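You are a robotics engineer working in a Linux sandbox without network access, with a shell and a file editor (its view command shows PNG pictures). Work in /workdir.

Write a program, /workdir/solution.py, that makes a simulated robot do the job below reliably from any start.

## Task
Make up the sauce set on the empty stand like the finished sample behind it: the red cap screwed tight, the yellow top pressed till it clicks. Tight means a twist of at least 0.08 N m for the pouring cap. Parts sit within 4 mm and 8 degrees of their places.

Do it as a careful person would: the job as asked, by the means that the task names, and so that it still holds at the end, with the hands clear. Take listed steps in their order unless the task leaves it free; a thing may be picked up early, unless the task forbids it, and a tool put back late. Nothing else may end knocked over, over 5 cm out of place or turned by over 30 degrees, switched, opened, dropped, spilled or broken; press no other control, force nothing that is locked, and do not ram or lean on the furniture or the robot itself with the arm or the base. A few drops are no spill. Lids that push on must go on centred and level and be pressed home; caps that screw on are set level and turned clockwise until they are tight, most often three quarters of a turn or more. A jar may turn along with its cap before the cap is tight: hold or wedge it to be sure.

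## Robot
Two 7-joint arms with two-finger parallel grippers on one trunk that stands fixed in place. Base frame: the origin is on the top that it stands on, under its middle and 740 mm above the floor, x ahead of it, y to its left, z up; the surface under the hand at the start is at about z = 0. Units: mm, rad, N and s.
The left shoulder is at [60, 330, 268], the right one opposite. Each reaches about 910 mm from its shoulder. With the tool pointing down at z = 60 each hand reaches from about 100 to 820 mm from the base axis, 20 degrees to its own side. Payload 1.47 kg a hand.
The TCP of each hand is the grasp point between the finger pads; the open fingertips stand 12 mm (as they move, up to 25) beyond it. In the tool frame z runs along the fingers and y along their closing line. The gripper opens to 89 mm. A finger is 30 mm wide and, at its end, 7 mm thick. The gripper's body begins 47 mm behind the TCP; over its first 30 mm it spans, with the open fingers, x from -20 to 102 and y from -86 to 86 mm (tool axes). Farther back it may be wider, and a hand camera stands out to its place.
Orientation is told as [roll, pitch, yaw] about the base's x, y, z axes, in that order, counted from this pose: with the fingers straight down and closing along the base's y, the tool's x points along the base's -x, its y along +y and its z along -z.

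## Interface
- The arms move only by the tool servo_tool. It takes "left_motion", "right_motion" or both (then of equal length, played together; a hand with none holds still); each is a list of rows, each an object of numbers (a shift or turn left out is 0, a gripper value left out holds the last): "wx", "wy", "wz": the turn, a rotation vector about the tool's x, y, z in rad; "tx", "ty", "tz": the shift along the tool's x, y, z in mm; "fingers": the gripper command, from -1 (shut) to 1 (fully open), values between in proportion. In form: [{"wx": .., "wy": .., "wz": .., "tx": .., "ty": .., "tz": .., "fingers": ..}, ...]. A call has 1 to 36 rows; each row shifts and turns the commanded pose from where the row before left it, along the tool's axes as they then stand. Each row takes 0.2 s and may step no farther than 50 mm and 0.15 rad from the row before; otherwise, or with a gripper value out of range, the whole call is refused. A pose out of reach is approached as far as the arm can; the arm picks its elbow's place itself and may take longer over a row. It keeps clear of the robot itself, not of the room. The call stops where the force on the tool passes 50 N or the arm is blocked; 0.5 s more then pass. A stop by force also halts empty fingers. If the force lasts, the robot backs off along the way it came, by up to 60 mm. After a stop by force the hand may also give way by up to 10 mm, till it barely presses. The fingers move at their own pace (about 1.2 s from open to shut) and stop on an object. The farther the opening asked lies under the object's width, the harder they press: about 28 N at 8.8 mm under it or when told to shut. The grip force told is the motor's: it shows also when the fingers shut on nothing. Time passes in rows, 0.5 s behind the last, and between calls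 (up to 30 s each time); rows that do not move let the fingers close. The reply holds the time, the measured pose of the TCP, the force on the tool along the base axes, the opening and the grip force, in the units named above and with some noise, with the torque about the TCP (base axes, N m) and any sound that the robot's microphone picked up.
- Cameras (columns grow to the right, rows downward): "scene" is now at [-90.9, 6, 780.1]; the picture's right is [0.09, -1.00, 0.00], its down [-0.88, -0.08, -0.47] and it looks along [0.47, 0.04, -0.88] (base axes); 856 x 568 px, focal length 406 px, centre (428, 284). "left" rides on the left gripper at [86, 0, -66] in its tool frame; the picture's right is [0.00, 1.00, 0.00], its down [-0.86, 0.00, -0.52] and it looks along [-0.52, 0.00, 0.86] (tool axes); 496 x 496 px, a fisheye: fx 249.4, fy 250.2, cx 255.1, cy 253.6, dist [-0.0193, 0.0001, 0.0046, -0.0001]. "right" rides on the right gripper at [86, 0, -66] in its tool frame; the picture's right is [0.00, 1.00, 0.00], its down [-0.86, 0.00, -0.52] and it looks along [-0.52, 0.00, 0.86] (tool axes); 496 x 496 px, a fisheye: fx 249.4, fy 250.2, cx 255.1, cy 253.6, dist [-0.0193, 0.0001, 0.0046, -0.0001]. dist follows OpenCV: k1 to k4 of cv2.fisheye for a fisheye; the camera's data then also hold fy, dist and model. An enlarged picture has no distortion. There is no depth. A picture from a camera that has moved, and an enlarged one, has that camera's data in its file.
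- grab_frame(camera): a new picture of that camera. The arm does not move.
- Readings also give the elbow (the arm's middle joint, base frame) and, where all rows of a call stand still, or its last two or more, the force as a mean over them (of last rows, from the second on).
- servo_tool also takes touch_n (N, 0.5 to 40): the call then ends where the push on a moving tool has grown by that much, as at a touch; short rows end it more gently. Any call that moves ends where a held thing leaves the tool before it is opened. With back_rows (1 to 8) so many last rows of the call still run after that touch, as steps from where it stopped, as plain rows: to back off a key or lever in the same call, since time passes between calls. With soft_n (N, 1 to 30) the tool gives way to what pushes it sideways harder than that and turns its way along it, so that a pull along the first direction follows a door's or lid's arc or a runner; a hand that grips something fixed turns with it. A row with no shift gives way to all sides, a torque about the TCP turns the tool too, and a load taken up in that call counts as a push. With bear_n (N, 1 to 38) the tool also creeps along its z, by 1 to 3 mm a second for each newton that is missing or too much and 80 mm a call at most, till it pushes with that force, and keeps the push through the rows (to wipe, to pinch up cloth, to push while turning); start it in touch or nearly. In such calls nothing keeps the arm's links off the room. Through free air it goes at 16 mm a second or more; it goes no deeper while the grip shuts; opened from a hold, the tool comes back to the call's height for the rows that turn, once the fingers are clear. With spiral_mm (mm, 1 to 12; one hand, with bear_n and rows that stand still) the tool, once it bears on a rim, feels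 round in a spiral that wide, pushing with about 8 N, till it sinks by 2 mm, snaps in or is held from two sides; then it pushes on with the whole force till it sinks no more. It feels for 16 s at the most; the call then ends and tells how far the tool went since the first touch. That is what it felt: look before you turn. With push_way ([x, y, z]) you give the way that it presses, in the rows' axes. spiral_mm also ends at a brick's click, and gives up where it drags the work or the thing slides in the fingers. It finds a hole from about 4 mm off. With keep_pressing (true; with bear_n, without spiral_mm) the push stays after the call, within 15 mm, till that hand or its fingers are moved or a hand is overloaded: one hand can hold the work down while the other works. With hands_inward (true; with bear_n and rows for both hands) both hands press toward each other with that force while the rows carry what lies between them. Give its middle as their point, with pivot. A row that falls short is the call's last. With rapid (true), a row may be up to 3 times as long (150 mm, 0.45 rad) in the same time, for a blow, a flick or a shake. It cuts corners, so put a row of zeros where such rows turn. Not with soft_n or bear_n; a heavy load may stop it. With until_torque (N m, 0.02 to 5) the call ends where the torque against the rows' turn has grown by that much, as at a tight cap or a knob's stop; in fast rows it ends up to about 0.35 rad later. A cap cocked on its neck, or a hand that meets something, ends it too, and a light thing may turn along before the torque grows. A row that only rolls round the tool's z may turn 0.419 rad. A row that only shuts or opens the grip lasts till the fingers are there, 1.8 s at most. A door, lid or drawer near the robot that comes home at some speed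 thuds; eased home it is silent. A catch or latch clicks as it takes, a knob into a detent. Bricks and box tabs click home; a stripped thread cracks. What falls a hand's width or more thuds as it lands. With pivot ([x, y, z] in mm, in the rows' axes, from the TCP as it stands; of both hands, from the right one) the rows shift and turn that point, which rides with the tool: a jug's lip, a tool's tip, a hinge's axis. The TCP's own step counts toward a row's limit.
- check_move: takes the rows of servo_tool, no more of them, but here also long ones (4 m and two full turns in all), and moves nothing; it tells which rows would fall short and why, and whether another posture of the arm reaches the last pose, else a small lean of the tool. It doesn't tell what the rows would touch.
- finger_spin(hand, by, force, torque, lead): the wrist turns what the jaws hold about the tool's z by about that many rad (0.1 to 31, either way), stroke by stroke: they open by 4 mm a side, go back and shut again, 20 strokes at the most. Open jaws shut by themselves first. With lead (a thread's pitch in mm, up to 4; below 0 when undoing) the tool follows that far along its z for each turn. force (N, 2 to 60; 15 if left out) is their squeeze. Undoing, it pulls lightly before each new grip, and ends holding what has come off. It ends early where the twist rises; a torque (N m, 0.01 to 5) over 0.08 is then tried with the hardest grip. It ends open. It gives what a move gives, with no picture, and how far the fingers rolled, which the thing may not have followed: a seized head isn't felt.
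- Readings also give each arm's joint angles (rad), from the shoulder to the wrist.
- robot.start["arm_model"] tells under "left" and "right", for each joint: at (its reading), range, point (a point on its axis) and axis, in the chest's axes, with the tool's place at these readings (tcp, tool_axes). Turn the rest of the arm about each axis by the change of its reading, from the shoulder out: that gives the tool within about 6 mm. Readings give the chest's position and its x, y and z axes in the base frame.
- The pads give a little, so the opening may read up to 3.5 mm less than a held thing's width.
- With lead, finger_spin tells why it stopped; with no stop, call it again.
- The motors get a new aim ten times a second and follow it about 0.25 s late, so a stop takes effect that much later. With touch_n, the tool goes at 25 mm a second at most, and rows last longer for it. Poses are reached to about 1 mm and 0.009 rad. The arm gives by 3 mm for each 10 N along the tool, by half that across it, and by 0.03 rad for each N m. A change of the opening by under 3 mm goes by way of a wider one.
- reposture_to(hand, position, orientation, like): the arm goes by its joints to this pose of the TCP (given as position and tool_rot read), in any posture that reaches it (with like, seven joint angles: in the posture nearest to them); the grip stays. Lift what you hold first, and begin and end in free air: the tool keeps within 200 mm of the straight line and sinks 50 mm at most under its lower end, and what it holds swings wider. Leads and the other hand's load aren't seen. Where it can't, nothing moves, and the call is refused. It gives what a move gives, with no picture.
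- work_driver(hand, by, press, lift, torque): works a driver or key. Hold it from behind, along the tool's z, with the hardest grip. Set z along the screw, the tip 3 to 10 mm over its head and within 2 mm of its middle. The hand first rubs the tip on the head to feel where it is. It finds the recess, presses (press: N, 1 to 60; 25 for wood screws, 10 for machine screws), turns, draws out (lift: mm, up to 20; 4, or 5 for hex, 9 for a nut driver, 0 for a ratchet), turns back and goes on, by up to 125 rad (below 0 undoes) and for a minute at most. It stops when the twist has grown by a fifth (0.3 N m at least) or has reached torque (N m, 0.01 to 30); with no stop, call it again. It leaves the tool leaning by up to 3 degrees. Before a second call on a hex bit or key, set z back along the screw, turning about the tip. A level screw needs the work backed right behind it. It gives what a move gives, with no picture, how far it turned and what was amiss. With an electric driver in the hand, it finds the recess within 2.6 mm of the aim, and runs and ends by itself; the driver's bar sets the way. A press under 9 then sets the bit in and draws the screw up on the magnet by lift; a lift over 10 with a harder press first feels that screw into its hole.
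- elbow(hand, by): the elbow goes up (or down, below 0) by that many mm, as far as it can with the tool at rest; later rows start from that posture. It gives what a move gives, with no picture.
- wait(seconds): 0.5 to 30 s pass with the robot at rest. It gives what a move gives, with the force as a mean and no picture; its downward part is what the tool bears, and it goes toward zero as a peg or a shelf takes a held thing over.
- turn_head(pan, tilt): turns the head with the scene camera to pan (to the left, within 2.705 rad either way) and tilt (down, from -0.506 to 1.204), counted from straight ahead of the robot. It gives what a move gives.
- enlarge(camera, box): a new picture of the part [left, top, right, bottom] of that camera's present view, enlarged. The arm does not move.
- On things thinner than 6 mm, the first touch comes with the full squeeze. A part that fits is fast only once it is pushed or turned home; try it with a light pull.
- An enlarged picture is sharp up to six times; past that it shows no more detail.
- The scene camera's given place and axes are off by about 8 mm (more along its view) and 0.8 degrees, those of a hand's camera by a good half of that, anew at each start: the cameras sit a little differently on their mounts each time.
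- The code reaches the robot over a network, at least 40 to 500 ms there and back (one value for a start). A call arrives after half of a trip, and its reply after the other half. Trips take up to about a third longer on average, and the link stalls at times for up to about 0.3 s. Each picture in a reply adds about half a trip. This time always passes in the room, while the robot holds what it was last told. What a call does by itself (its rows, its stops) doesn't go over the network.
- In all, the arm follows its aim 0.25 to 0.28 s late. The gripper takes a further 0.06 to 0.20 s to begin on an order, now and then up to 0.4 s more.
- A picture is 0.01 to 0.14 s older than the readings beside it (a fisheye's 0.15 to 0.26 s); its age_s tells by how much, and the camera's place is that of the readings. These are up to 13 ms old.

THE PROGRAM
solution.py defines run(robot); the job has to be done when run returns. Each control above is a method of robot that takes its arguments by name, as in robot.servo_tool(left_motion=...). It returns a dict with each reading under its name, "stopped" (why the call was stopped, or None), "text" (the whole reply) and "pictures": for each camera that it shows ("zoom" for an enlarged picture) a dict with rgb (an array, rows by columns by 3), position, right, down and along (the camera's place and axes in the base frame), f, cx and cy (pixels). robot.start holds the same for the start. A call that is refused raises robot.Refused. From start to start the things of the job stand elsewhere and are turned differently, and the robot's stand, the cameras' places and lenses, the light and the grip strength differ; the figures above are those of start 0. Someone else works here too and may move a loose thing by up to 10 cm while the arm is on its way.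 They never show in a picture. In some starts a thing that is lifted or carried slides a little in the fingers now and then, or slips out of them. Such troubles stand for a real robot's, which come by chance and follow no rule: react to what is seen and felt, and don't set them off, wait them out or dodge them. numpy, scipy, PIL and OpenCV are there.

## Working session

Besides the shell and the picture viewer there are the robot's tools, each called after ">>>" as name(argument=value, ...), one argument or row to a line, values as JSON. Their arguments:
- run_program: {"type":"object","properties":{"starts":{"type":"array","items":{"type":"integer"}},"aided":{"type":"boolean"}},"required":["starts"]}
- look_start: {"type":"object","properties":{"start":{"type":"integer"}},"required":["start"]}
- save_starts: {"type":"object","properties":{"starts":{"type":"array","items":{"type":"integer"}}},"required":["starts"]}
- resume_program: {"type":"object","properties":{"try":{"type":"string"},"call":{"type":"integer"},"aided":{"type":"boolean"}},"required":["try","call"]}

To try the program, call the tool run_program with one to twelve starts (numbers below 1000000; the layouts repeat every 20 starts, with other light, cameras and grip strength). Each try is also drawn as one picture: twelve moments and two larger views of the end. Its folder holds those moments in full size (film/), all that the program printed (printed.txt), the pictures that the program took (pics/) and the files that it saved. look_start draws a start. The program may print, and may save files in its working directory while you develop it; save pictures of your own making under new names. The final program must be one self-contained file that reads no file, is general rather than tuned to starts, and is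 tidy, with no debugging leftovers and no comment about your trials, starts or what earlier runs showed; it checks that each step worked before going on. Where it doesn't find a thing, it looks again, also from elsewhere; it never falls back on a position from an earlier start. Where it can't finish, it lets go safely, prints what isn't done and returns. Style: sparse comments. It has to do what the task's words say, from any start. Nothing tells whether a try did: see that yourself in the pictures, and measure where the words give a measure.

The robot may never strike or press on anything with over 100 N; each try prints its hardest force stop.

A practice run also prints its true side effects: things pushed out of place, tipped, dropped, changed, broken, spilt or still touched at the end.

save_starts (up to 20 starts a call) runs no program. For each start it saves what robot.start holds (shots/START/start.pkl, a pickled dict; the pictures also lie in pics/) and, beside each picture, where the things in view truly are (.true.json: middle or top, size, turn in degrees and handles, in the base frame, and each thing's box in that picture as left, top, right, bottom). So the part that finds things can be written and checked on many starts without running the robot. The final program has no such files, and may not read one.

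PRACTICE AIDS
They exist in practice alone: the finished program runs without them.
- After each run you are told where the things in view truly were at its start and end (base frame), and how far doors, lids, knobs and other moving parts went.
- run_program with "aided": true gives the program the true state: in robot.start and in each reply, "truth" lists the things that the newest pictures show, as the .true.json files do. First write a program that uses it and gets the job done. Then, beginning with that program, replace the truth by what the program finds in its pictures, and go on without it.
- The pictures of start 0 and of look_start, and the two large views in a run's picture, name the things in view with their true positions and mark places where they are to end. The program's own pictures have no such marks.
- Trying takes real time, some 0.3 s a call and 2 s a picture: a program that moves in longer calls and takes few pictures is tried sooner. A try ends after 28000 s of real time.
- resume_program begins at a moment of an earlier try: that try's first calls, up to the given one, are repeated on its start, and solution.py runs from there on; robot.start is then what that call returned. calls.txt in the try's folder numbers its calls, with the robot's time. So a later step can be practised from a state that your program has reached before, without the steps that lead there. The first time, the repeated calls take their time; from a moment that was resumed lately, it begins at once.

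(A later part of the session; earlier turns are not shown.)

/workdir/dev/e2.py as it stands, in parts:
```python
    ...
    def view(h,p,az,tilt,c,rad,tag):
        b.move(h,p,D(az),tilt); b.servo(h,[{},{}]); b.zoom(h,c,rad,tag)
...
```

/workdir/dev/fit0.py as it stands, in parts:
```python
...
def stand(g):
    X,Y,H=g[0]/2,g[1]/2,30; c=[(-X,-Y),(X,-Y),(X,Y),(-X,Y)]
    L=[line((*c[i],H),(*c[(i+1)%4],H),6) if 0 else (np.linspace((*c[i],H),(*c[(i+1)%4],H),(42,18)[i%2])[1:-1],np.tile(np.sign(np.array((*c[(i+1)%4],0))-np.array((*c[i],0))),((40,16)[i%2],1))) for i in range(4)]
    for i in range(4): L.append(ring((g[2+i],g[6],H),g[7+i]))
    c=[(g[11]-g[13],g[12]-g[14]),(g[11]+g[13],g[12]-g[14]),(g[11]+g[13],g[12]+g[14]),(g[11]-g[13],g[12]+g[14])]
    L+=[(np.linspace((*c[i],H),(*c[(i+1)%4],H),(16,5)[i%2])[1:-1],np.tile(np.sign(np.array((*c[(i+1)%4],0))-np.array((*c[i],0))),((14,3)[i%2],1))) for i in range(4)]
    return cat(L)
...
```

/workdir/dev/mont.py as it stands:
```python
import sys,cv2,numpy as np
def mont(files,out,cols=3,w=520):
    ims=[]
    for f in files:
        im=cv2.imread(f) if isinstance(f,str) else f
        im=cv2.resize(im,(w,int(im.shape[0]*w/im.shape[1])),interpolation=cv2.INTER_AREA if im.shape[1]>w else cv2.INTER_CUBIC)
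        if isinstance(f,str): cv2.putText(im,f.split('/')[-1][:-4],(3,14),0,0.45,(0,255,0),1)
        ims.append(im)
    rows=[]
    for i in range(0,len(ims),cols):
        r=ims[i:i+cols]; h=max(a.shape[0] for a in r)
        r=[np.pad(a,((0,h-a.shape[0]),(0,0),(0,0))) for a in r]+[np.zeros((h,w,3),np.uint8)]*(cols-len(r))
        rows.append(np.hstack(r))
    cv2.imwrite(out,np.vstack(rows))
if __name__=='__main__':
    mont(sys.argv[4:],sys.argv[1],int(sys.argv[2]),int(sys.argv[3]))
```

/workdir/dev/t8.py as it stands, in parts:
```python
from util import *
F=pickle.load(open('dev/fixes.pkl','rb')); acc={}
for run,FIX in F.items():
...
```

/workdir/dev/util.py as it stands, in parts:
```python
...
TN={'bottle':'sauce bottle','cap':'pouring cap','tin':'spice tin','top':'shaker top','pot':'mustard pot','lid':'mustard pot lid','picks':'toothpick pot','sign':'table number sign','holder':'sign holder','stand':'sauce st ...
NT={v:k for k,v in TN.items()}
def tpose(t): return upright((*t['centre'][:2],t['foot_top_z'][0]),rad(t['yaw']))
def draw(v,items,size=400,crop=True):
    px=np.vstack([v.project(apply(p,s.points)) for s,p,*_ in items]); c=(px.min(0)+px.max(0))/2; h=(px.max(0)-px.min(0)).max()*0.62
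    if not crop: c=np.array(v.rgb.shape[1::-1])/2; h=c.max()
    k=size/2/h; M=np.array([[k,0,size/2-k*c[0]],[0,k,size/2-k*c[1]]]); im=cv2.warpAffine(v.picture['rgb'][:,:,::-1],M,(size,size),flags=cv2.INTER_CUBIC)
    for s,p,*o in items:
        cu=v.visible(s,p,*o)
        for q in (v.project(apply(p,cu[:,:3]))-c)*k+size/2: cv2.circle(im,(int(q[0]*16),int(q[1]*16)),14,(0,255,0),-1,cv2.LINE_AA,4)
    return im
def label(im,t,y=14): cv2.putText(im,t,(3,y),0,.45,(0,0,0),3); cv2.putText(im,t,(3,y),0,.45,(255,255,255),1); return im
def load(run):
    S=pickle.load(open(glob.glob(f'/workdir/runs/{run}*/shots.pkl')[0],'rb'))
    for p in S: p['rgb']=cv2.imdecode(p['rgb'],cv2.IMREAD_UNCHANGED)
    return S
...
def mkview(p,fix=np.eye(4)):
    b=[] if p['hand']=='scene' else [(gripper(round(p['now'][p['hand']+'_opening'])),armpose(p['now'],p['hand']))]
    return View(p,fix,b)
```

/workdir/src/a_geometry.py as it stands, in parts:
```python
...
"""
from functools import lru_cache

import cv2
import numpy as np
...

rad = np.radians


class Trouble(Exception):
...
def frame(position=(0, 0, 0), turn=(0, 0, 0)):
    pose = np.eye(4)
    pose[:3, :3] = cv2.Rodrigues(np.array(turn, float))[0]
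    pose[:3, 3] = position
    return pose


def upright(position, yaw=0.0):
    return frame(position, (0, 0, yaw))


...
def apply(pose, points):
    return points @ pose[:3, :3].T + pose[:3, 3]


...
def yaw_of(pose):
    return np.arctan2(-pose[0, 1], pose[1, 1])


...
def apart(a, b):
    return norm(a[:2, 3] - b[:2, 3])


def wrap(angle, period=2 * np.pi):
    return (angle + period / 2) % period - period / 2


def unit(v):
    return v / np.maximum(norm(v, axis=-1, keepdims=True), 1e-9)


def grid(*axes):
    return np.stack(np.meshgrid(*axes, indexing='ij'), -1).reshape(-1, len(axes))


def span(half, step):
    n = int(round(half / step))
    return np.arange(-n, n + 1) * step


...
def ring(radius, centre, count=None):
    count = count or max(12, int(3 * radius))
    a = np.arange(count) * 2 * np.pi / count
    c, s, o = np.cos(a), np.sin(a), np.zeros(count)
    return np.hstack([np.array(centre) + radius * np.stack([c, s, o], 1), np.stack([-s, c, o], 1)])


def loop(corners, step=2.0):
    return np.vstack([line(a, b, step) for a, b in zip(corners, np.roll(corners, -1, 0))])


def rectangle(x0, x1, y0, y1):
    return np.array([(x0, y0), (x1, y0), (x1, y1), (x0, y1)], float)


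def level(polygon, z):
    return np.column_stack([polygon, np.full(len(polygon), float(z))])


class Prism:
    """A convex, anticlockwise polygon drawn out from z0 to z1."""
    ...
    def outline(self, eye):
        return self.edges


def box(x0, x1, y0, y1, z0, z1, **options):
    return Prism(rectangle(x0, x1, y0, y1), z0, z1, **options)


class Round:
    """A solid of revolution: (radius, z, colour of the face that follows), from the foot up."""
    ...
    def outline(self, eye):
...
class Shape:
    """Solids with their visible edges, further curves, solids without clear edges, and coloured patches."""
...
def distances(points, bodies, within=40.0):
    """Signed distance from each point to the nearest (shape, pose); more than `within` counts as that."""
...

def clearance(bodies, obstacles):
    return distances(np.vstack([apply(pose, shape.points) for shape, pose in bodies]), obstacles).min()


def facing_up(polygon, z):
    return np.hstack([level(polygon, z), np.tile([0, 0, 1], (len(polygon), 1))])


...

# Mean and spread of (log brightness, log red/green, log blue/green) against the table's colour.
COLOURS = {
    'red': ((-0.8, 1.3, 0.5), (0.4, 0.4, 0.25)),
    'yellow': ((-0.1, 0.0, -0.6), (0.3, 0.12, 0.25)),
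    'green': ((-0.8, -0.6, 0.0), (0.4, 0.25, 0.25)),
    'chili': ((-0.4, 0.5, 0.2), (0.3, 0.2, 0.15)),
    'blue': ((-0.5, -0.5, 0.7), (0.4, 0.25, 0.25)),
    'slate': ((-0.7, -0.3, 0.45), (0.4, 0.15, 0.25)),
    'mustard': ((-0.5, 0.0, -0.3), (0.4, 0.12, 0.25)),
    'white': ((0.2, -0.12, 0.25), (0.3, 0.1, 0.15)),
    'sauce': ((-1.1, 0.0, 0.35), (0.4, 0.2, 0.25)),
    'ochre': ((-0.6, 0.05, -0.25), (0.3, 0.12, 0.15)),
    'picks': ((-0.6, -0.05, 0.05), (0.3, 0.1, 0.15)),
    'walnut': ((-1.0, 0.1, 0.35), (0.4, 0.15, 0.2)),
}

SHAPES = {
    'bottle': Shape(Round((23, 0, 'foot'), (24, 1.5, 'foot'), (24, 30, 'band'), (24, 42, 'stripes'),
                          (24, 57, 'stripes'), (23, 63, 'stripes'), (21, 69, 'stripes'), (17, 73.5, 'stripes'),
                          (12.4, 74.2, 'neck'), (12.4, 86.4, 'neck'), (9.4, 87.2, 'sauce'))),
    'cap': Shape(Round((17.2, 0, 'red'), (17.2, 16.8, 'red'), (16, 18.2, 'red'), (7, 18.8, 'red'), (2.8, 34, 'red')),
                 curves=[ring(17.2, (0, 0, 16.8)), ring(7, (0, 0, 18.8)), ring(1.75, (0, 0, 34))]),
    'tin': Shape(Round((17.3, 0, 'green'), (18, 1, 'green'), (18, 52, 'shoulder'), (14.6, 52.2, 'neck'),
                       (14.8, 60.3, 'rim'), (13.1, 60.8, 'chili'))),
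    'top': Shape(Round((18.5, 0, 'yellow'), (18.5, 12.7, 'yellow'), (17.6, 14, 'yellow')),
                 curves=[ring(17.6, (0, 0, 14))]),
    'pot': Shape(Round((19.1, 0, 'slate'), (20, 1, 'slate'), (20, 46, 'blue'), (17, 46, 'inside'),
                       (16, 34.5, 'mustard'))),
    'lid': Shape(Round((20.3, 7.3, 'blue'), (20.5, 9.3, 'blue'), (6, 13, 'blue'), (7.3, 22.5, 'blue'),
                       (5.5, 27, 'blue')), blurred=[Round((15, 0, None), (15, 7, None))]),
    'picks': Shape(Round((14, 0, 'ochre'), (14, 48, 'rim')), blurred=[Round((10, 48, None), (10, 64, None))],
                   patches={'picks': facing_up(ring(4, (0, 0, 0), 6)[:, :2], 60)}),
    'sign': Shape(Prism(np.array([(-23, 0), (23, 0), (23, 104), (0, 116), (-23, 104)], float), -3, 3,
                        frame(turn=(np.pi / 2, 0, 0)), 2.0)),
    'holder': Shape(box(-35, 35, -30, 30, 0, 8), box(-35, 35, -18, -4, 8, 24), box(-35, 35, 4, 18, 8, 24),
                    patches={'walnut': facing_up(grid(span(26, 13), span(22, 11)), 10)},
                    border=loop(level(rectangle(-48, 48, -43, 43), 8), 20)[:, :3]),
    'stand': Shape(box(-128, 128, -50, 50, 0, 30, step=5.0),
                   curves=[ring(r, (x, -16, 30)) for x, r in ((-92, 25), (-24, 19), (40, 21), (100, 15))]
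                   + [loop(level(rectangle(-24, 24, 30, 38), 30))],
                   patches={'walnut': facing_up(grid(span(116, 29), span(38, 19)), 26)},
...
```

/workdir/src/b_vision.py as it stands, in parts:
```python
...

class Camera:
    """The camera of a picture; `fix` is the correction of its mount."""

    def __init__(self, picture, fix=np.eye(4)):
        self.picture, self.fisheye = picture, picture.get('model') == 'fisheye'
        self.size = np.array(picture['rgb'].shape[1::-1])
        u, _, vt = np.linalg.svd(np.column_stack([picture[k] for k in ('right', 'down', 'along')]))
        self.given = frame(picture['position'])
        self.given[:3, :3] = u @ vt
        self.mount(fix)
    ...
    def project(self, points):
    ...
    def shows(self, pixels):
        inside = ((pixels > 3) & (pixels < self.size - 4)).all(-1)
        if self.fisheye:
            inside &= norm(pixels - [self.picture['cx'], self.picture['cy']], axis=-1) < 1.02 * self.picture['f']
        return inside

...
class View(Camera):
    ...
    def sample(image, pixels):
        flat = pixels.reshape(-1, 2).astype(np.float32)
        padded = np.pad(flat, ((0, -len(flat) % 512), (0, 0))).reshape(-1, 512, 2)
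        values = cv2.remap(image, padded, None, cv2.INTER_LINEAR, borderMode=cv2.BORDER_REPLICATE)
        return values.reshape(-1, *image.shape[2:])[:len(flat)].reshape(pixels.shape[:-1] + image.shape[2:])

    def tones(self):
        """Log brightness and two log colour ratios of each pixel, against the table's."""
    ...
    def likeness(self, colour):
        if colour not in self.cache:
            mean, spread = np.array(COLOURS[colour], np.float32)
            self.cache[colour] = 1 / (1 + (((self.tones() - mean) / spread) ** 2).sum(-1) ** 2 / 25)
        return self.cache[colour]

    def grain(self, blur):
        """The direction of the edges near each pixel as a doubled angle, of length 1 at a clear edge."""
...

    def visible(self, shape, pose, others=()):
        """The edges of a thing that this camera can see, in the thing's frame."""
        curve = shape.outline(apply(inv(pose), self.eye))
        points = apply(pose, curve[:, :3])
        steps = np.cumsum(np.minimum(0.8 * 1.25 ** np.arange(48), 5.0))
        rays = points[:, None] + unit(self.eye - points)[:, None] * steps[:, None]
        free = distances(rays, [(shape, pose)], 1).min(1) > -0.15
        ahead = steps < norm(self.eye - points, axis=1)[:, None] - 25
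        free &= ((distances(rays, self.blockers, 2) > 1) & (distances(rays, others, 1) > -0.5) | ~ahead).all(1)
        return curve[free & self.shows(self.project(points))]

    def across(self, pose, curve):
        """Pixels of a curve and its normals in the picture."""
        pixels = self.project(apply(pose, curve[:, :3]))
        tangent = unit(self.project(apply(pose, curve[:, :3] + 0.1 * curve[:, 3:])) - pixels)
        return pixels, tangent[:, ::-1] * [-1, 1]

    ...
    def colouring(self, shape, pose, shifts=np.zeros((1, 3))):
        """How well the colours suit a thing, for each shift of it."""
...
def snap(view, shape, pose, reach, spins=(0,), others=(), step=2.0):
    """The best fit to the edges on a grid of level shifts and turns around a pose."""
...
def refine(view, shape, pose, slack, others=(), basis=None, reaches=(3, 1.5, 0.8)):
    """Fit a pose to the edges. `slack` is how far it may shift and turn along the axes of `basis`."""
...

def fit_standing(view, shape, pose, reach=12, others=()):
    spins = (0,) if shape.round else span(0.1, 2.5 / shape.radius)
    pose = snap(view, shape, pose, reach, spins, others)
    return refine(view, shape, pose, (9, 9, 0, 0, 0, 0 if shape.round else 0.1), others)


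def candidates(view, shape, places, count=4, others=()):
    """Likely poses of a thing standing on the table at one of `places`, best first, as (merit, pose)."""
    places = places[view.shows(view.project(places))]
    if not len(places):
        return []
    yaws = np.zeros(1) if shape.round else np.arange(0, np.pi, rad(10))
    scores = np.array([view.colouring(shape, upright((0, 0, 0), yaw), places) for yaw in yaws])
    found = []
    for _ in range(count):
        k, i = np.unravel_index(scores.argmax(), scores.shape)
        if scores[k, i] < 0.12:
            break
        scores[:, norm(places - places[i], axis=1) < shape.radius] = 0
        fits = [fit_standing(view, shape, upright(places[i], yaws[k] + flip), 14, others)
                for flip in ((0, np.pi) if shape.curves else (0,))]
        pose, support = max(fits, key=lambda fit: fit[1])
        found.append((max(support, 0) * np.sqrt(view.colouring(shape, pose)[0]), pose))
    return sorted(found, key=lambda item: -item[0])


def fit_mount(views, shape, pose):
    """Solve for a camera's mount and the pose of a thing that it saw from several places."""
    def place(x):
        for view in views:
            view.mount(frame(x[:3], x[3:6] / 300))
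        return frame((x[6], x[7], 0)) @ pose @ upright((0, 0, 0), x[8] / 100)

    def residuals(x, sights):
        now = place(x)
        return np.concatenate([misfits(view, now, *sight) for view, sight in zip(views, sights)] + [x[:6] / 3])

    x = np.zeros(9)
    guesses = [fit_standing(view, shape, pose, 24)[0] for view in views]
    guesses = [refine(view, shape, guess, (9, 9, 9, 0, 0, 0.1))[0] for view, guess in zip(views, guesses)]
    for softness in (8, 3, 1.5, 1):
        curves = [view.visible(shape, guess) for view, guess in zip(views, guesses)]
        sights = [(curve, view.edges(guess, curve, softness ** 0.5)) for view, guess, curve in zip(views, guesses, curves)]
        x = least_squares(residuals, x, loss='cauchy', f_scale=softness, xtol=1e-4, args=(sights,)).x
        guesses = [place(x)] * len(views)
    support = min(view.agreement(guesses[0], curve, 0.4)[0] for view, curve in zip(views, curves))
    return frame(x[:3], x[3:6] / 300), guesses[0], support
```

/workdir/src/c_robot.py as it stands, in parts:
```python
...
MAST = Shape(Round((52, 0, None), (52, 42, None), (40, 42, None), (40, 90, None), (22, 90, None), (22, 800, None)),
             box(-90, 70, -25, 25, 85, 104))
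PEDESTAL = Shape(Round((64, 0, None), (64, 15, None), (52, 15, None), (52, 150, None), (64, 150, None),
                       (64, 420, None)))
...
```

```bash
cd /workdir && python3 - <<'E'
s=open('src/a_geometry.py').read()
old=s[s.index("# Mean and spread of"):]
new='''# Mean and spread of (log brightness, log red/green, log blue/green) against the table's colour.
COLOURS = {
    'table': ((0.0, 0.0, 0.01), (0.25, 0.05, 0.06)),
    'red': ((-0.65, 0.9, 0.13), (0.45, 0.3, 0.2)),
    'yellow': ((-0.05, -0.05, -0.6), (0.45, 0.12, 0.35)),
    'green': ((-0.85, -0.42, -0.18), (0.35, 0.2, 0.15)),
    'chili': ((-0.4, 0.5, 0.05), (0.25, 0.1, 0.08)),
    'blue': ((-0.3, -0.4, 0.65), (0.4, 0.18, 0.18)),
    'slate': ((-0.65, -0.14, 0.33), (0.3, 0.12, 0.18)),
    'mustard': ((-0.25, -0.02, -0.5), (0.3, 0.08, 0.45)),
    'white': ((0.2, -0.1, 0.22), (0.3, 0.07, 0.1)),
    'sauce': ((-1.0, 0.1, 0.28), (0.55, 0.18, 0.13)),
    'ochre': ((-0.75, 0.1, -0.33), (0.3, 0.07, 0.12)),
    'picks': ((-0.7, -0.03, 0.04), (0.3, 0.07, 0.12)),
    'walnut': ((-0.85, 0.08, 0.28), (0.6, 0.17, 0.11)),
}

# Where each part belongs on the stand.
HOMES = {
    'tin': upright((-24, -16, 10), np.pi / 2),
    'bottle': frame((-92, -16, 10)),
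    'pot': frame((40, -16, 10)),
    'picks': frame((100, -16, 10)),
    'lid': frame((40, -16, 49)),
    'cap': frame((-92, -16, 84)),
    'top': frame((-24, -16, 62)),
    'sign': frame((0, 34, 10)),
}


def tablet(z):
    corners = np.array([(-23, 0), (23, 0), (23, 104), (0, 116), (-23, 104)], float)
    return Prism(corners, -3, 3, frame((0, 0, z), (np.pi / 2, 0, 0)), 2.0)


def fence(x, y, z):
    return loop(level(rectangle(-x, x, -y, y), z), x / 4)[:, :3]


SHAPES = {
    'bottle': Shape(Round((23, 0, 'foot'), (24, 1.5, 'foot'), (24, 30, 'slate'), (24, 42, 'stripes'),
                          (24, 53.1, 'white'), (24, 57, 'white'), (23, 63, 'white'), (21, 69, 'white'),
                          (17, 73.5, 'white'), (12.4, 74.2, 'neck'), (12.4, 86.4, 'neck'), (9.4, 87.2, 'sauce'))),
    'cap': Shape(Round((17.2, 0, 'red'), (17.2, 16.8, 'red'), (16, 18.2, 'red'), (7, 18.8, 'red'), (2.8, 34, 'red')),
                 curves=[ring(17.2, (0, 0, 16.8)), ring(7, (0, 0, 18.8)), ring(1.75, (0, 0, 34))]),
    'tin': Shape(Round((17.3, 0, 'green'), (18, 1, 'green'), (18, 52, 'shoulder'), (14.6, 52.2, 'neck'),
                       (14.8, 60.3, 'rim'), (13.1, 60.8, 'chili'))),
    'top': Shape(Round((18.5, 0, 'yellow'), (18.5, 12.7, 'yellow'), (17.6, 14, 'yellow')),
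                 curves=[ring(17.6, (0, 0, 14))]),
    'pot': Shape(Round((19.1, 0, 'slate'), (20, 1, 'slate'), (20, 46, 'blue'), (17, 46, 'inside'),
                       (16, 34.5, 'mustard'))),
    'lid': Shape(Round((20.3, 7.3, 'blue'), (20.5, 9.3, 'blue'), (6, 13, 'blue'), (7.3, 22.5, 'blue'),
                       (5.5, 27, 'blue')), blurred=[Round((15, 0, None), (15, 7, None))]),
    'picks': Shape(Round((14, 0, 'ochre'), (14, 48, 'rim')), blurred=[Round((10, 48, None), (10, 64, None))],
                   patches={'picks': facing_up(ring(4, (0, 0, 0), 6)[:, :2], 58)}),
    'sign': Shape(tablet(0)),
    'holder': Shape(box(-35, 35, -30, 30, 0, 8), box(-35, 35, -18, -4, 8, 24), box(-35, 35, 4, 18, 8, 24)),
    'stand': Shape(box(-128, 128, -50, 50, 0, 30, step=5.0),
                   curves=[ring(SHAPES_RADIUS + 1, (*HOMES[name][:2, 3], 30))
                           for name, SHAPES_RADIUS in (('bottle', 24), ('tin', 18), ('pot', 20), ('picks', 14))]
                   + [loop(level(rectangle(-24, 24, 30, 38), 30))],
                   patches={'walnut': facing_up(grid(span(116, 29), span(38, 19)), 26)}, border=fence(148, 70, 15)),
    'card': Shape(box(-85, 85, -28, 28, 0, 70, step=10.0)),
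}
SHAPES['signpost'] = Shape(*SHAPES['holder'].solids, tablet(8), border=fence(48, 43, 8),
                           patches={'walnut': facing_up(grid(span(26, 13), span(22, 11)), 10)})
SHAPES['sample'] = Shape(
    *SHAPES['stand'].solids, border=SHAPES['stand'].border,
    blurred=[box(*np.stack([SHAPES[name].points.min(0) - 2, SHAPES[name].points.max(0) + 2], 1).ravel(),
                 pose=home, step=12.0) for name, home in HOMES.items()],
    patches={'walnut': facing_up(grid(span(116, 29), [-50]), 15),
             **{colour: facing_up(HOMES[name][:2, 3] + ring(8, (0, 0, 0), 6)[:, :2], HOMES[name][2, 3] + 14)
                for name, colour in (('cap', 'red'), ('top', 'yellow'), ('lid', 'blue'))}})
'''.replace('SHAPES_RADIUS','radius')
s=s.replace(old,new)
s=s.replace('''def clearance(bodies, obstacles):
    return distances(np.vstack([apply(pose, shape.points) for shape, pose in bodies]), obstacles).min()
''','''def points_of(bodies):
    return np.vstack([apply(pose, shape.points) for shape, pose in bodies])


def clearance(bodies, obstacles):
    return min(distances(points_of(bodies), obstacles).min(), distances(points_of(obstacles), bodies).min())
''')
open('src/a_geometry.py','w').write(s)

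s=open('src/b_vision.py').read()
s=s.replace('''            self.cache[colour] = 1 / (1 + (((self.tones() - mean) / spread) ** 2).sum(-1) ** 2 / 25)
''','''            self.cache[colour] = 1 / (1 + (((self.tones() - mean) / spread) ** 2).sum(-1) ** 2 / 25)
            if colour != 'table':
                self.cache[colour] *= 1 - self.likeness('table')
''')
old=s[s.index("    def visible("):s.index("    def across(")]
new='''    def rays(self, points):
        """Points on the lines of sight, and which of them lie well in front of the camera."""
        steps = np.cumsum(np.minimum(0.8 * 1.25 ** np.arange(56), 5.0))
        ahead = steps < norm(self.eye - points, axis=1)[:, None] - 25
        return points[:, None] + unit(self.eye - points)[:, None] * steps[:, None], ahead

    def in_sight(self, points, others):
        rays, ahead = self.rays(points)
        free = (distances(rays, self.blockers, 2) > 1) & (distances(rays, others, 1) > -0.5)
        return (free | ~ahead).all(1) & self.shows(self.project(points))

    def exposure(self, shape, pose, others):
        """The share of a thing that nothing else hides."""
        return self.in_sight(apply(pose, shape.points[::len(shape.points) // 40 + 1] * 0.9 + [0, 0, 1]), others).mean()

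    def visible(self, shape, pose, others=()):
        """The edges of a thing that this camera can see, in the thing's frame."""
        curve = shape.outline(apply(inv(pose), self.eye))
        points = apply(pose, curve[:, :3])
        free = distances(self.rays(points)[0], [(shape, pose)], 1).min(1) > -0.15
        return curve[free][self.in_sight(points[free], others)]

'''
s=s.replace(old,new)
old=s[s.index("def candidates("):s.index("def fit_mount(")]
new='''def judge(view, shape, pose, reach, others):
    """Fit a thing that stands near a pose; the merit tells how well edges and colours bear it out."""
    pose, support = fit_standing(view, shape, pose, reach, others)
    return max(support, 0) * np.sqrt(view.colouring(shape, pose)[0]), pose


def candidates(view, shape, places, others, count=3):
    """Likely poses of a thing standing at one of `places`, as (merit, pose)."""
    places = places[view.shows(view.project(places))]
    yaws = np.zeros(1) if shape.round else np.arange(0, 2 * np.pi, rad(10) if shape.radius > 99 else rad(30))
    scores = np.array([view.colouring(shape, upright((0, 0, 0), yaw), places) for yaw in yaws])
    found = []
    for _ in range(8 * count):
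        if len(found) >= count or scores.max(initial=0) < 0.15:
            break
        k, i = np.unravel_index(scores.argmax(), scores.shape)
        scores[:, norm(places - places[i], axis=1) < shape.radius] = 0
        guess = upright(places[i], yaws[k])
        if view.exposure(shape, guess, others) > 0.6:
            flips = (0, np.pi) if shape is SHAPES['stand'] else (0,)
            found += [judge(view, shape, guess @ upright((0, 0, 0), flip), 14, others) for flip in flips]
    return found


'''
s=s.replace(old,new)
s=s.replace("spins = (0,) if shape.round else span(0.1, 2.5 / shape.radius)","spins = (0,) if shape.round else span(15 / shape.radius, 2.5 / shape.radius)")
open('src/b_vision.py','w').write(s)
E
cat > dev/t10.py <<'E'
from util import *
from multiprocessing import Pool
F=pickle.load(open('dev/fixes.pkl','rb'))
def places(step): return level(grid(np.arange(30,640,step),span(520,step)),0)
def world(T):
    W={n:tpose(T[t]) for n,t in TN.items() if t in T}
    t=[(NT[k[7:]],v) for k,v in T.items() if k.startswith('sample ') and k[7:] in NT][0]
    W['sample']=upright((*t[1]['centre'][:2],0),-np.pi/2)@inv(frame(HOMES[t[0]][:3,3]*[1,1,0])); W['card']=W['sample']@frame((250,0,0)); return W
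def one(run):
    FIX=F[run]; S=load(run); W=world(S[-1]['truth']); out=[]
    fixed=[(MAST,np.eye(4)),(PEDESTAL,frame((60,330,0))),(PEDESTAL,frame((60,-330,0)))]
    for i,p in enumerate(S):
        sc=p['hand']=='scene'
        if p['box'] is not None: continue
        if p['tag']=='cal' and i not in (5,7,15,17): continue
        v=mkview(p,FIX[p['hand']])
        for n in (['stand','sample'] if sc else ['signpost','bottle','tin','pot','picks','lid','cap','top']):
            tp=W['holder' if n=='signpost' else n]; sh=SHAPES[n]
            oth=fixed+[(SHAPES[m],W[m]) for m in ('stand','sample','card') if not sc]
            t=time.time(); pl=places(5 if sh.round else 10); pl=pl[norm(pl-v.eye,axis=1)<(2000 if sc else 560)]
            c=candidates(v,sh,pl,oth); t=time.time()-t
            ex=v.exposure(sh,tp,fixed+[(SHAPES[m],W[m]) for m in W if m!=n and not(n=='signpost' and m in('sign','holder'))])
            out.append((run,i,n,ex,norm(tp[:3,3]-v.eye),t,[(m,apart(q,tp),np.degrees(wrap(yaw_of(q)-yaw_of(tp))),q[:2,3],v.colouring(sh,q)[0]) for m,q in c]))
    return out
if __name__=='__main__':
    cv2.setNumThreads(1)
    R=sum(Pool(2).map(one,list(F)[:int(sys.argv[1])]),[]); pickle.dump(R,open('dev/det.pkl','wb'))
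E
cat > dev/t11.py <<'E'
from util import *
R=pickle.load(open('dev/det.pkl','rb'))
for n in dict.fromkeys(r[2] for r in R):
    rr=[r for r in R if r[2]==n]; tol=40 if n in('stand','sample') else 6
    ok=lambda c:c[1]<tol and (n not in('stand','sample') or abs(c[2])<10) and (n!='signpost' or abs(wrap(c[2],180))<6)
    tr=[max([c[0] for c in r[6] if ok(c)],default=0) for r in rr if r[3]>.85 and (r[4]<520 or tol==40)]
    fa=sorted([(round(c[0],2),r[0][-2:],r[1],c[3].round().tolist(),round(c[1])) for r in rr for c in r[6] if not ok(c)],reverse=True)
    print(n,len(tr),'true pct 0,5,25,50',np.percentile(tr,[0,5,25,50]),'t %.2f'%np.mean([r[5] for r in rr]),'\n    false',[(float(a),)+tuple(b) for a,*b in fa[:5]])
    print('    low',[(r[0][-2:],r[1],round(r[4]),round(float(max([c[0] for c in r[6] if ok(c)],default=0)),2)) for r in rr if r[3]>.85 and (r[4]<520 or tol==40) and max([c[0] for c in r[6] if ok(c)],default=0)<.3][:10])
E
export OMP_NUM_THREADS=1 OPENBLAS_NUM_THREADS=1; time python3 dev/t10.py 8; python3 dev/t11.py
```

```text
signpost 30 true pct 0,5,25,50 [0.  0.  0.  0.4] t 1.03 
    false [(0.29, '21', 14, [355.0, 97.0], 272), (0.27, '26', 1, [301.0, -278.0], 481), (0.27, '23', 1, [291.0, -271.0], 551), (0.26, '26', 17, [531.0, 154.0], 143), (0.26, '26', 15, [382.0, 172.0], 25)]
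    low [('21', 0, 502, 0.0), ('22', 5, 514, 0.0), ('23', 14, 396, 0.0), ('24', 13, 399, 0.0), ('24', 14, 394, 0.0), ('25', 17, 302, 0.0), ('26', 5, 456, 0.0), ('26', 14, 415, 0.0), ('26', 17, 327, 0.0), ('27', 7, 292, 0.0)]
bottle 41 true pct 0,5,25,50 [0.3  0.36 0.46 0.52] t 0.36 
    false [(0.37, '24', 24, [400.0, -149.0], 9), (0.33, '26', 24, [442.0, -121.0], 9), (0.28, '28', 24, [366.0, -104.0], 9), (0.26, '21', 15, [296.0, 127.0], 339), (0.25, '27', 7, [307.0, 103.0], 316)]
    low []
tin 31 true pct 0,5,25,50 [0.   0.64 0.7  0.73] t 0.18 
    false [(0.23, '26', 7, [315.0, 191.0], 198), (0.23, '26', 7, [315.0, 191.0], 198), (0.23, '21', 7, [292.0, 236.0], 179), (0.21, '21', 13, [280.0, 233.0], 191), (0.18, '21', 15, [286.0, 232.0], 187)]
    low [('27', 5, 503, 0.0)]
pot 51 true pct 0,5,25,50 [0.23 0.48 0.62 0.67] t 0.24 
    false [(0.35, '25', 15, [328.0, -56.0], 228), (0.35, '24', 23, [20.0, -16.0], 311), (0.32, '25', 7, [271.0, -37.0], 256), (0.32, '22', 7, [295.0, 80.0], 253), (0.29, '25', 23, [18.0, -26.0], 414)]
    low [('25', 7, 424, 0.23)]
picks 47 true pct 0,5,25,50 [0.32 0.43 0.53 0.57] t 0.14 
    false [(0.54, '26', 17, [440.0, 25.0], 7), (0.35, '22', 24, [401.0, 3.0], 12), (0.31, '26', 0, [195.0, 358.0], 408), (0.3, '24', 14, [212.0, 279.0], 237), (0.25, '27', 13, [237.0, 230.0], 239)]
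    low []
lid 50 true pct 0,5,25,50 [0.   0.65 0.72 0.74] t 0.21 
    false [(0.52, '26', 17, [139.0, -124.0], 8), (0.5, '22', 23, [328.0, -239.0], 8), (0.42, '28', 7, [292.0, 299.0], 7), (0.4, '23', 24, [464.0, -117.0], 306), (0.39, '23', 24, [457.0, -115.0], 305)]
    low [('22', 7, 441, 0.0)]
cap 54 true pct 0,5,25,50 [0.44 0.57 0.64 0.72] t 0.23 
    false [(0.59, '24', 15, [407.0, -27.0], 106), (0.58, '21', 14, [435.0, 342.0], 182), (0.55, '22', 7, [440.0, 89.0], 270), (0.54, '22', 15, [436.0, 103.0], 261), (0.53, '24', 7, [410.0, -43.0], 122)]
    low []
top 44 true pct 0,5,25,50 [0.   0.02 0.66 0.72] t 0.17 
    false [(0.72, '27', 5, [423.0, -74.0], 247), (0.71, '23', 5, [464.0, -111.0], 126), (0.71, '23', 5, [464.0, -111.0], 126), (0.68, '23', 24, [422.0, -223.0], 6), (0.67, '23', 15, [468.0, -131.0], 110)]
    low [('21', 7, 501, 0.0), ('23', 17, 418, 0.14), ('24', 7, 449, 0.0), ('25', 5, 352, 0.0)]
stand 8 true pct 0,5,25,50 [0.79 0.79 0.81 0.82] t 1.70 
    false [(0.37, '24', 2, [282.0, -39.0], 19), (0.37, '22', 2, [587.0, -40.0], 293), (0.36, '23', 2, [586.0, -24.0], 286), (0.36, '22', 2, [304.0, -30.0], 13), (0.35, '28', 2, [262.0, 65.0], 22)]
    low []
sample 8 true pct 0,5,25,50 [0.62 0.63 0.65 0.68] t 1.24 
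    false [(0.4, '26', 2, [279.0, -25.0], 301), (0.23, '25', 2, [28.0, -473.0], 670), (0.18, '21', 2, [295.0, -514.0], 605), (0.17, '27', 2, [15.0, -475.0], 719), (0.15, '26', 2, [28.0, -507.0], 730)]
    low []
real	1m56.608s
user	3m44.000s
sys	0m4.649s
```

```bash
cd /workdir && cat > dev/t12.py <<'E'
from util import *
from t10 import world,F
R=pickle.load(open('dev/det.pkl','rb')); n=sys.argv[1]; ims=[]; C={}
for r in R:
    if r[2]==n and r[3]>.85 and r[4]<520 and (len(sys.argv)<3 or max([c[0] for c in r[6] if c[1]<6],default=0)<float(sys.argv[2])):
        if r[0] not in C: C={r[0]:load(r[0])}
        S=C[r[0]]; W=world(S[-1]['truth']); p=S[r[1]]; v=mkview(p,F[r[0]][p['hand']]); tp=W['holder' if n=='signpost' else n]; sh=SHAPES[n]
        q,s=fit_standing(v,sh,tp,2)
        ims.append(label(draw(v,[(sh,q)],280),'%s %d sup %.2f col %.2f got %.2f'%(r[0][-2:],r[1],s,v.colouring(sh,q)[0],max([c[0] for c in r[6] if c[1]<6],default=0))))
mont(ims[:35],'dev/m.png',7,280)
E
python3 dev/t12.py signpost
```

```text
(no output)
```

View /workdir/dev/m.png

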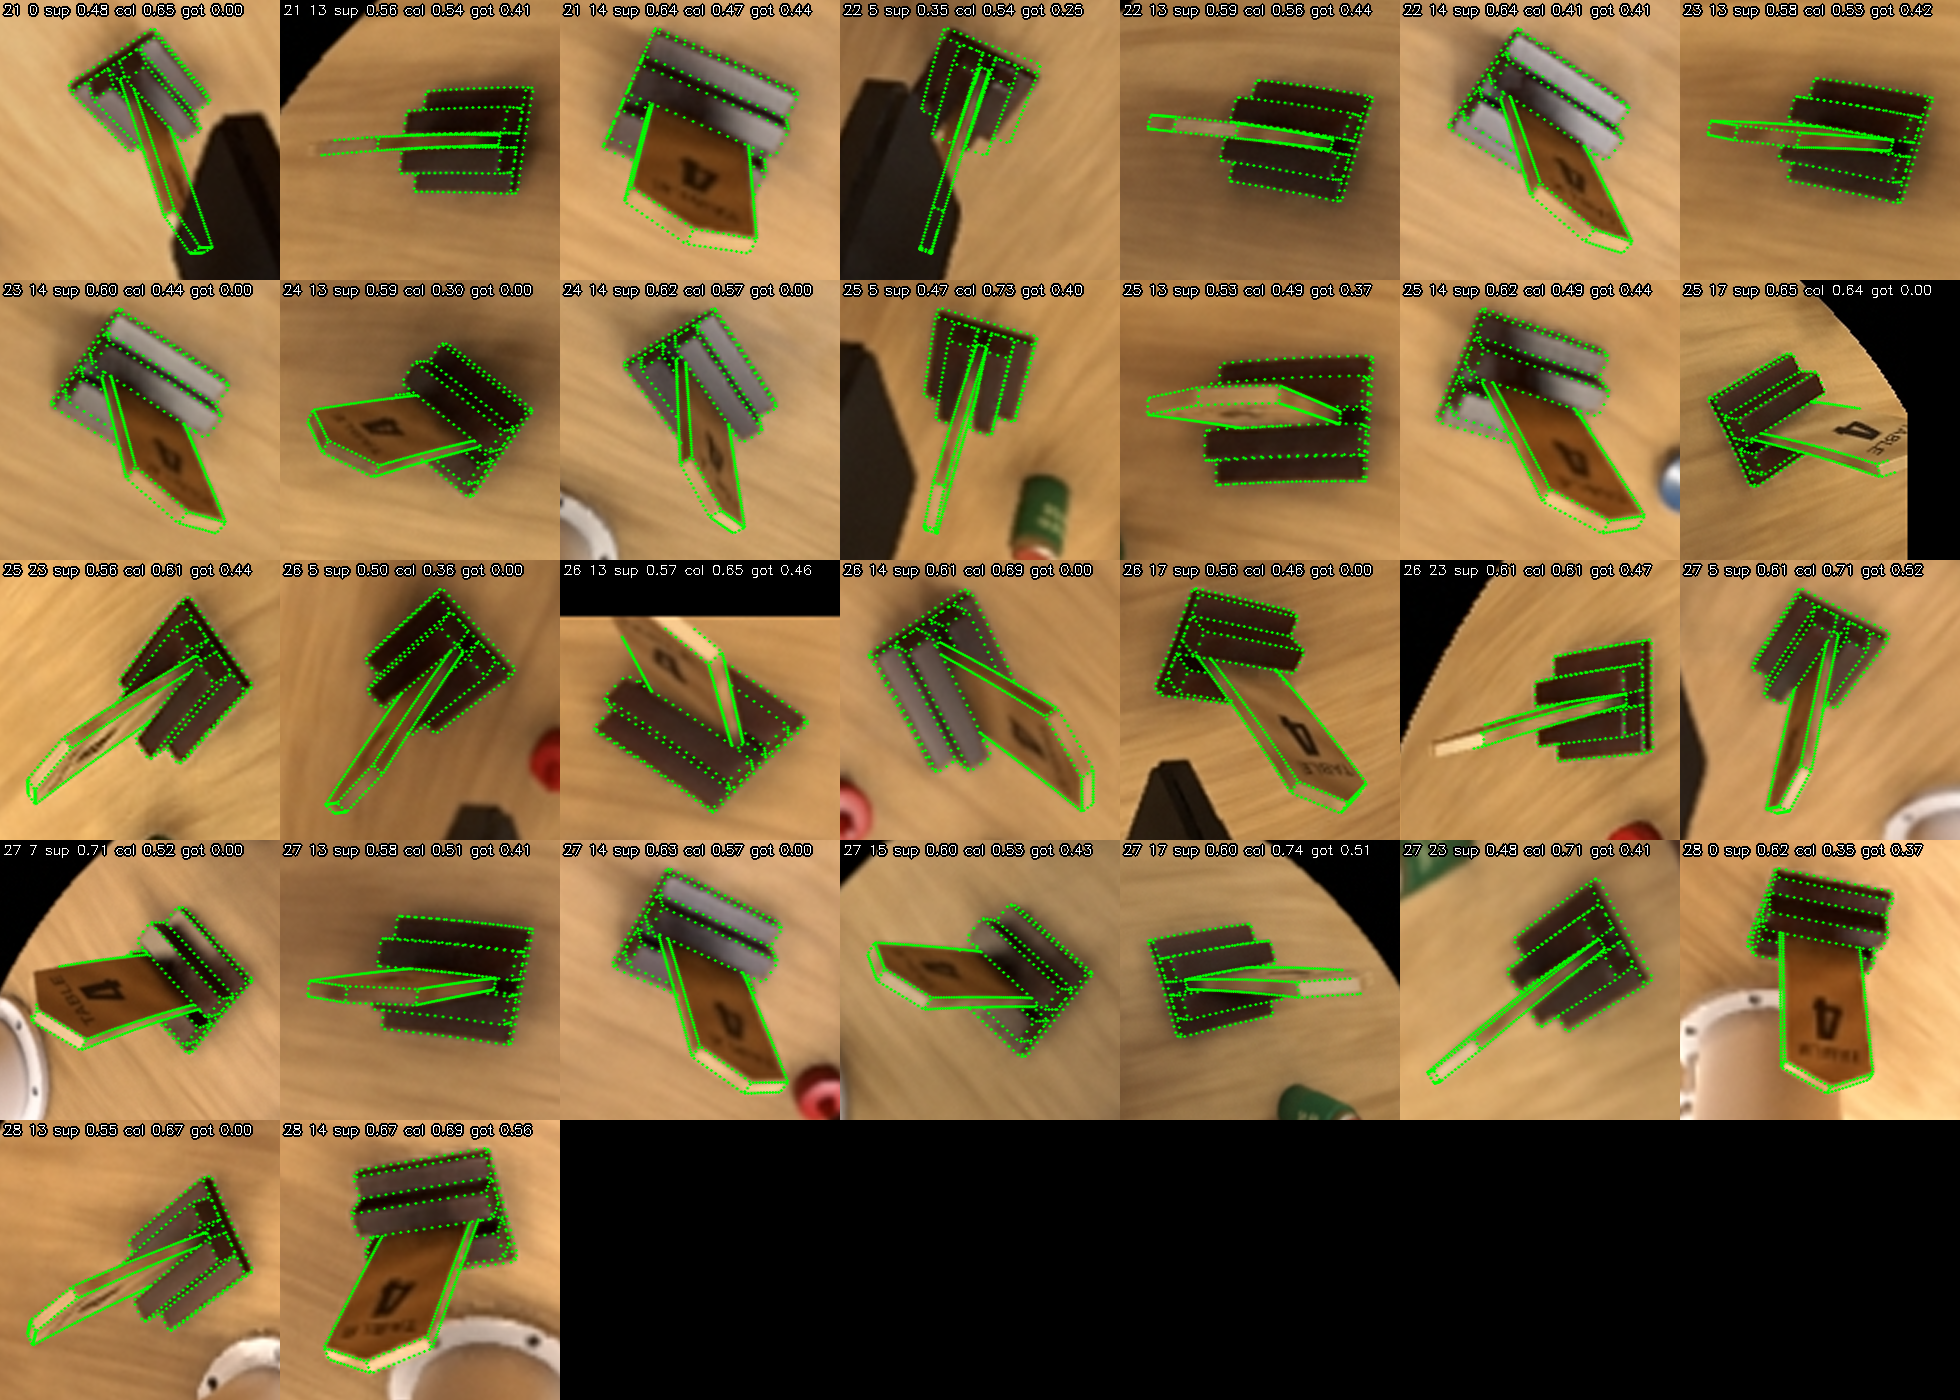

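```bash
cd /workdir && python3 - <<'E'
s=open('src/b_vision.py').read()
old=s[s.index("    def rays("):s.index("    def exposure(")]
new='''    def depths(self, points, bodies, steps):
        """How close the lines of sight to the points come to the bodies, probed at `steps` from the points."""
        sight = self.eye - points
        probes = points[:, None] + unit(sight)[:, None] * steps[..., None]
        between = (steps > 0) & (steps < norm(sight, axis=1)[:, None] - 20)
        return np.where(between, distances(probes, bodies, 2), 2).min(1)

    def in_sight(self, points, others):
        near_lens = norm(self.eye - points, axis=1)[:, None] - np.arange(25, 150, 3)
        return (self.shows(self.project(points)) & (self.depths(points, others, STRIDES) > -0.5)
                & (self.depths(points, self.blockers, near_lens) > 1))

'''
s=s.replace(old,new)
s=s.replace("free = distances(self.rays(points)[0], [(shape, pose)], 1).min(1) > -0.15","free = self.depths(points, [(shape, pose)], STRIDES) > -0.15")
s=s.replace("class Camera:\n","STRIDES = np.cumsum(np.minimum(0.8 * 1.25 ** np.arange(50), 4 + np.arange(50) / 6))\n\n\nclass Camera:\n")
old=s[s.index("def fit_standing("):s.index("def fit_mount(")]
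new='''def fit_standing(view, shape, pose, reach=12, others=(), sweep=0.12):
    pose = snap(view, shape, pose, reach, (0,) if shape.round else span(sweep, 4 / shape.radius), others)
    return refine(view, shape, pose, (9, 9, 0, 0, 0, 0 if shape.round else 0.1), others)


def judge(view, shape, pose, others, sweep=0.12):
    """Fit a thing that stands near a pose; the merit tells how well edges and colours bear it out."""
    pose, support = fit_standing(view, shape, pose, 14, others, sweep)
    return max(support, 0) * np.sqrt(view.colouring(shape, pose)[0]), pose


def candidates(view, shape, places, others, count=3):
    """Likely poses of a thing standing at one of `places`, as (merit, pose)."""
    places, oblong = places[view.shows(view.project(places))], shape.radius > 99
    yaws = np.arange(36 if oblong else 1) * rad(10)
    scores = np.array([view.colouring(shape, upright((0, 0, 0), yaw), places) for yaw in yaws])
    found = []
    for _ in range(8 * count):
        if len(found) >= count or scores.max(initial=0) < 0.15:
            break
        k, i = np.unravel_index(scores.argmax(), scores.shape)
        scores[:, norm(places - places[i], axis=1) < shape.radius] = 0
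        if view.exposure(shape, upright(places[i], yaws[k]), others) > 0.6:
            found.append(max((judge(view, shape, upright(places[i], yaws[k] + flip), others, 0.12 if oblong else 1.6)
                              for flip in ((0, np.pi) if oblong else (0,))), key=first))
    return found


'''
s=s.replace(old,new)
open('src/b_vision.py','w').write(s)
s=open('src/a_geometry.py').read()
s=s.replace("from functools import lru_cache\n","from functools import lru_cache\nfrom operator import itemgetter\n").replace("rad = np.radians\n","rad = np.radians\nfirst = itemgetter(0)\n")
open('src/a_geometry.py','w').write(s)
s=open('dev/t10.py').read()
s=s.replace("for m in ('stand','sample','card') if not sc]","for m in ['stand','sample','card']+(['tin','pot','bottle','picks'] if n in('cap','top','lid') else []) if not sc]")
open('dev/t10.py','w').write(s)
E
export OMP_NUM_THREADS=1 OPENBLAS_NUM_THREADS=1; time python3 dev/t10.py 20; python3 dev/t11.py
```

```text
signpost 66 true pct 0,5,25,50 [0.   0.3  0.38 0.41] t 2.76 
    false [(0.33, '39', 15, [331.0, 3.0], 255), (0.33, '27', 14, [365.0, 73.0], 199), (0.32, '40', 24, [301.0, 15.0], 331), (0.32, '38', 15, [319.0, -1.0], 349), (0.31, '23', 15, [353.0, 24.0], 267)]
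    low [('24', 13, 399, 0.0), ('28', 0, 499, 0.0), ('35', 7, 256, 0.29)]
bottle 100 true pct 0,5,25,50 [0.   0.34 0.44 0.5 ] t 0.45 
    false [(0.37, '24', 24, [400.0, -149.0], 9), (0.33, '38', 13, [253.0, 80.0], 269), (0.33, '37', 24, [125.0, -117.0], 14), (0.33, '26', 24, [442.0, -121.0], 9), (0.29, '36', 24, [478.0, -100.0], 11)]
    low [('30', 13, 376, 0.27), ('34', 23, 360, 0.0), ('35', 17, 249, 0.0), ('40', 23, 374, 0.0)]
tin 97 true pct 0,5,25,50 [0.5  0.6  0.67 0.72] t 0.23 
    false [(0.57, '38', 14, [101.0, 74.0], 8), (0.57, '38', 14, [101.0, 74.0], 8), (0.57, '38', 14, [101.0, 73.0], 8), (0.28, '37', 13, [268.0, 267.0], 131), (0.25, '36', 7, [300.0, 254.0], 192)]
    low []
pot 115 true pct 0,5,25,50 [0.45 0.52 0.61 0.67] t 0.30 
    false [(0.38, '30', 14, [309.0, 83.0], 357), (0.38, '30', 7, [327.0, 140.0], 414), (0.35, '25', 15, [328.0, -56.0], 228), (0.35, '24', 23, [20.0, -16.0], 311), (0.32, '25', 7, [271.0, -37.0], 256)]
    low []
picks 106 true pct 0,5,25,50 [0.27 0.39 0.51 0.56] t 0.17 
    false [(0.54, '26', 17, [440.0, 25.0], 7), (0.52, '32', 17, [435.0, 173.0], 6), (0.4, '32', 1, [314.0, -304.0], 488), (0.38, '40', 0, [468.0, 275.0], 9), (0.37, '38', 15, [82.0, -42.0], 7)]
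    low [('38', 13, 435, 0.27)]
lid 120 true pct 0,5,25,50 [0.58 0.67 0.71 0.73] t 0.25 
    false [(0.84, '29', 17, [428.0, 59.0], 109), (0.8, '36', 17, [397.0, 31.0], 395), (0.78, '37', 17, [478.0, 44.0], 109), (0.78, '36', 24, [399.0, 25.0], 401), (0.75, '37', 24, [481.0, 37.0], 117)]
    low []
cap 133 true pct 0,5,25,50 [0.41 0.59 0.66 0.71] t 0.28 
    false [(0.66, '28', 14, [481.0, 233.0], 276), (0.66, '27', 13, [352.0, 308.0], 251), (0.65, '31', 13, [271.0, 231.0], 190), (0.58, '31', 17, [277.0, 251.0], 210), (0.58, '25', 14, [189.0, 282.0], 275)]
    low []
top 104 true pct 0,5,25,50 [0.   0.56 0.68 0.74] t 0.23 
    false [(0.75, '36', 5, [405.0, 41.0], 204), (0.68, '24', 24, [199.0, -239.0], 133), (0.68, '23', 24, [422.0, -223.0], 6), (0.66, '33', 24, [271.0, -197.0], 191), (0.6, '22', 13, [140.0, -158.0], 116)]
    low [('33', 23, 451, 0.0)]
stand 20 true pct 0,5,25,50 [0.78 0.78 0.79 0.81] t 1.85 
    false [(0.37, '22', 2, [587.0, -40.0], 293), (0.36, '33', 2, [567.0, -36.0], 267), (0.36, '23', 2, [586.0, -24.0], 286), (0.35, '38', 2, [544.0, 23.0], 279), (0.35, '35', 2, [604.0, -77.0], 296)]
    low []
sample 20 true pct 0,5,25,50 [0.57 0.61 0.63 0.66] t 1.44 
    false [(0.4, '26', 2, [279.0, -25.0], 301), (0.38, '32', 2, [369.0, -25.0], 211), (0.21, '21', 2, [290.0, -509.0], 603), (0.12, '39', 2, [307.0, -198.0], 320), (0.12, '38', 2, [284.0, -130.0], 288)]
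    low []
real	9m9.679s
user	16m25.009s
sys	0m13.358s
```

```bash
cd /workdir && python3 - <<'E'
s=open('src/b_vision.py').read()
old=s[s.index("    def depths("):s.index("    def visible(")]
new='''    def depths(self, points, bodies, steps):
        """How close the lines of sight to the points come to the bodies, probed at `steps` from the points."""
        sight = self.eye - points
        probes = points[:, None] + unit(sight)[:, None] * steps[..., None]
        between = (steps > 0) & (steps < norm(sight, axis=1)[:, None] - 20)
        return np.where(between, distances(probes, bodies, 5), 5).min(1)

    def in_sight(self, points, others, margin=-0.5):
        near_lens = norm(self.eye - points, axis=1)[:, None] - np.arange(25, 150, 3)
        return (self.shows(self.project(points)) & (self.depths(points, others, STRIDES) > margin)
                & (self.depths(points, self.blockers, near_lens) > 1))

    def exposure(self, shape, pose, others):
        """The share of a thing that nothing else hides."""
        points = shape.points[::len(shape.points) // 40 + 1] * [0.8, 0.8, 0.85] + [0, 0, 5]
        return self.in_sight(apply(pose, points), others, 4).mean()

'''
s=s.replace(old,new)
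s=s.replace('''                              for flip in ((0, np.pi) if oblong else (0,))), key=first))
    return found
''','''                              for flip in ((0, np.pi) if oblong else (0,))), key=first))
    return [(merit, pose) for merit, pose in found if view.exposure(shape, pose, others) > 0.7]
''')
open('src/b_vision.py','w').write(s)
E
cat > dev/t13.py <<'E'
from util import *
# unwrap the tin's label
S=load('016'); T=S[-1]['truth']; FIX=pickle.load(open('dev/fix_016.pkl','rb')); ims=[]
for p in S:
    if p['tag']!='tin': continue
    v=mkview(p,FIX[p['hand']]); tp=tpose(T['spice tin']); q,s=fit_standing(v,SHAPES['tin'],tp,4)
    Z,A=np.meshgrid(np.arange(54,20,-.25),rad(np.arange(-180,180,.75)),indexing='ij')
    P=apply(q,np.stack([18.1*np.cos(A),18.1*np.sin(A),Z],-1)); N=np.stack([np.cos(A),np.sin(A),0*A],-1)@q[:3,:3].T
    f=(N*unit(v.eye-P)).sum(-1); im=v.sample(v.rgb,v.project(P))*(f>.1)[...,None]
    ims.append(im[...,::-1].astype(np.uint8))
mont(ims[1:],'dev/m.png',1,1440)
E
python3 dev/t13.py
```

```text
(no output)
```

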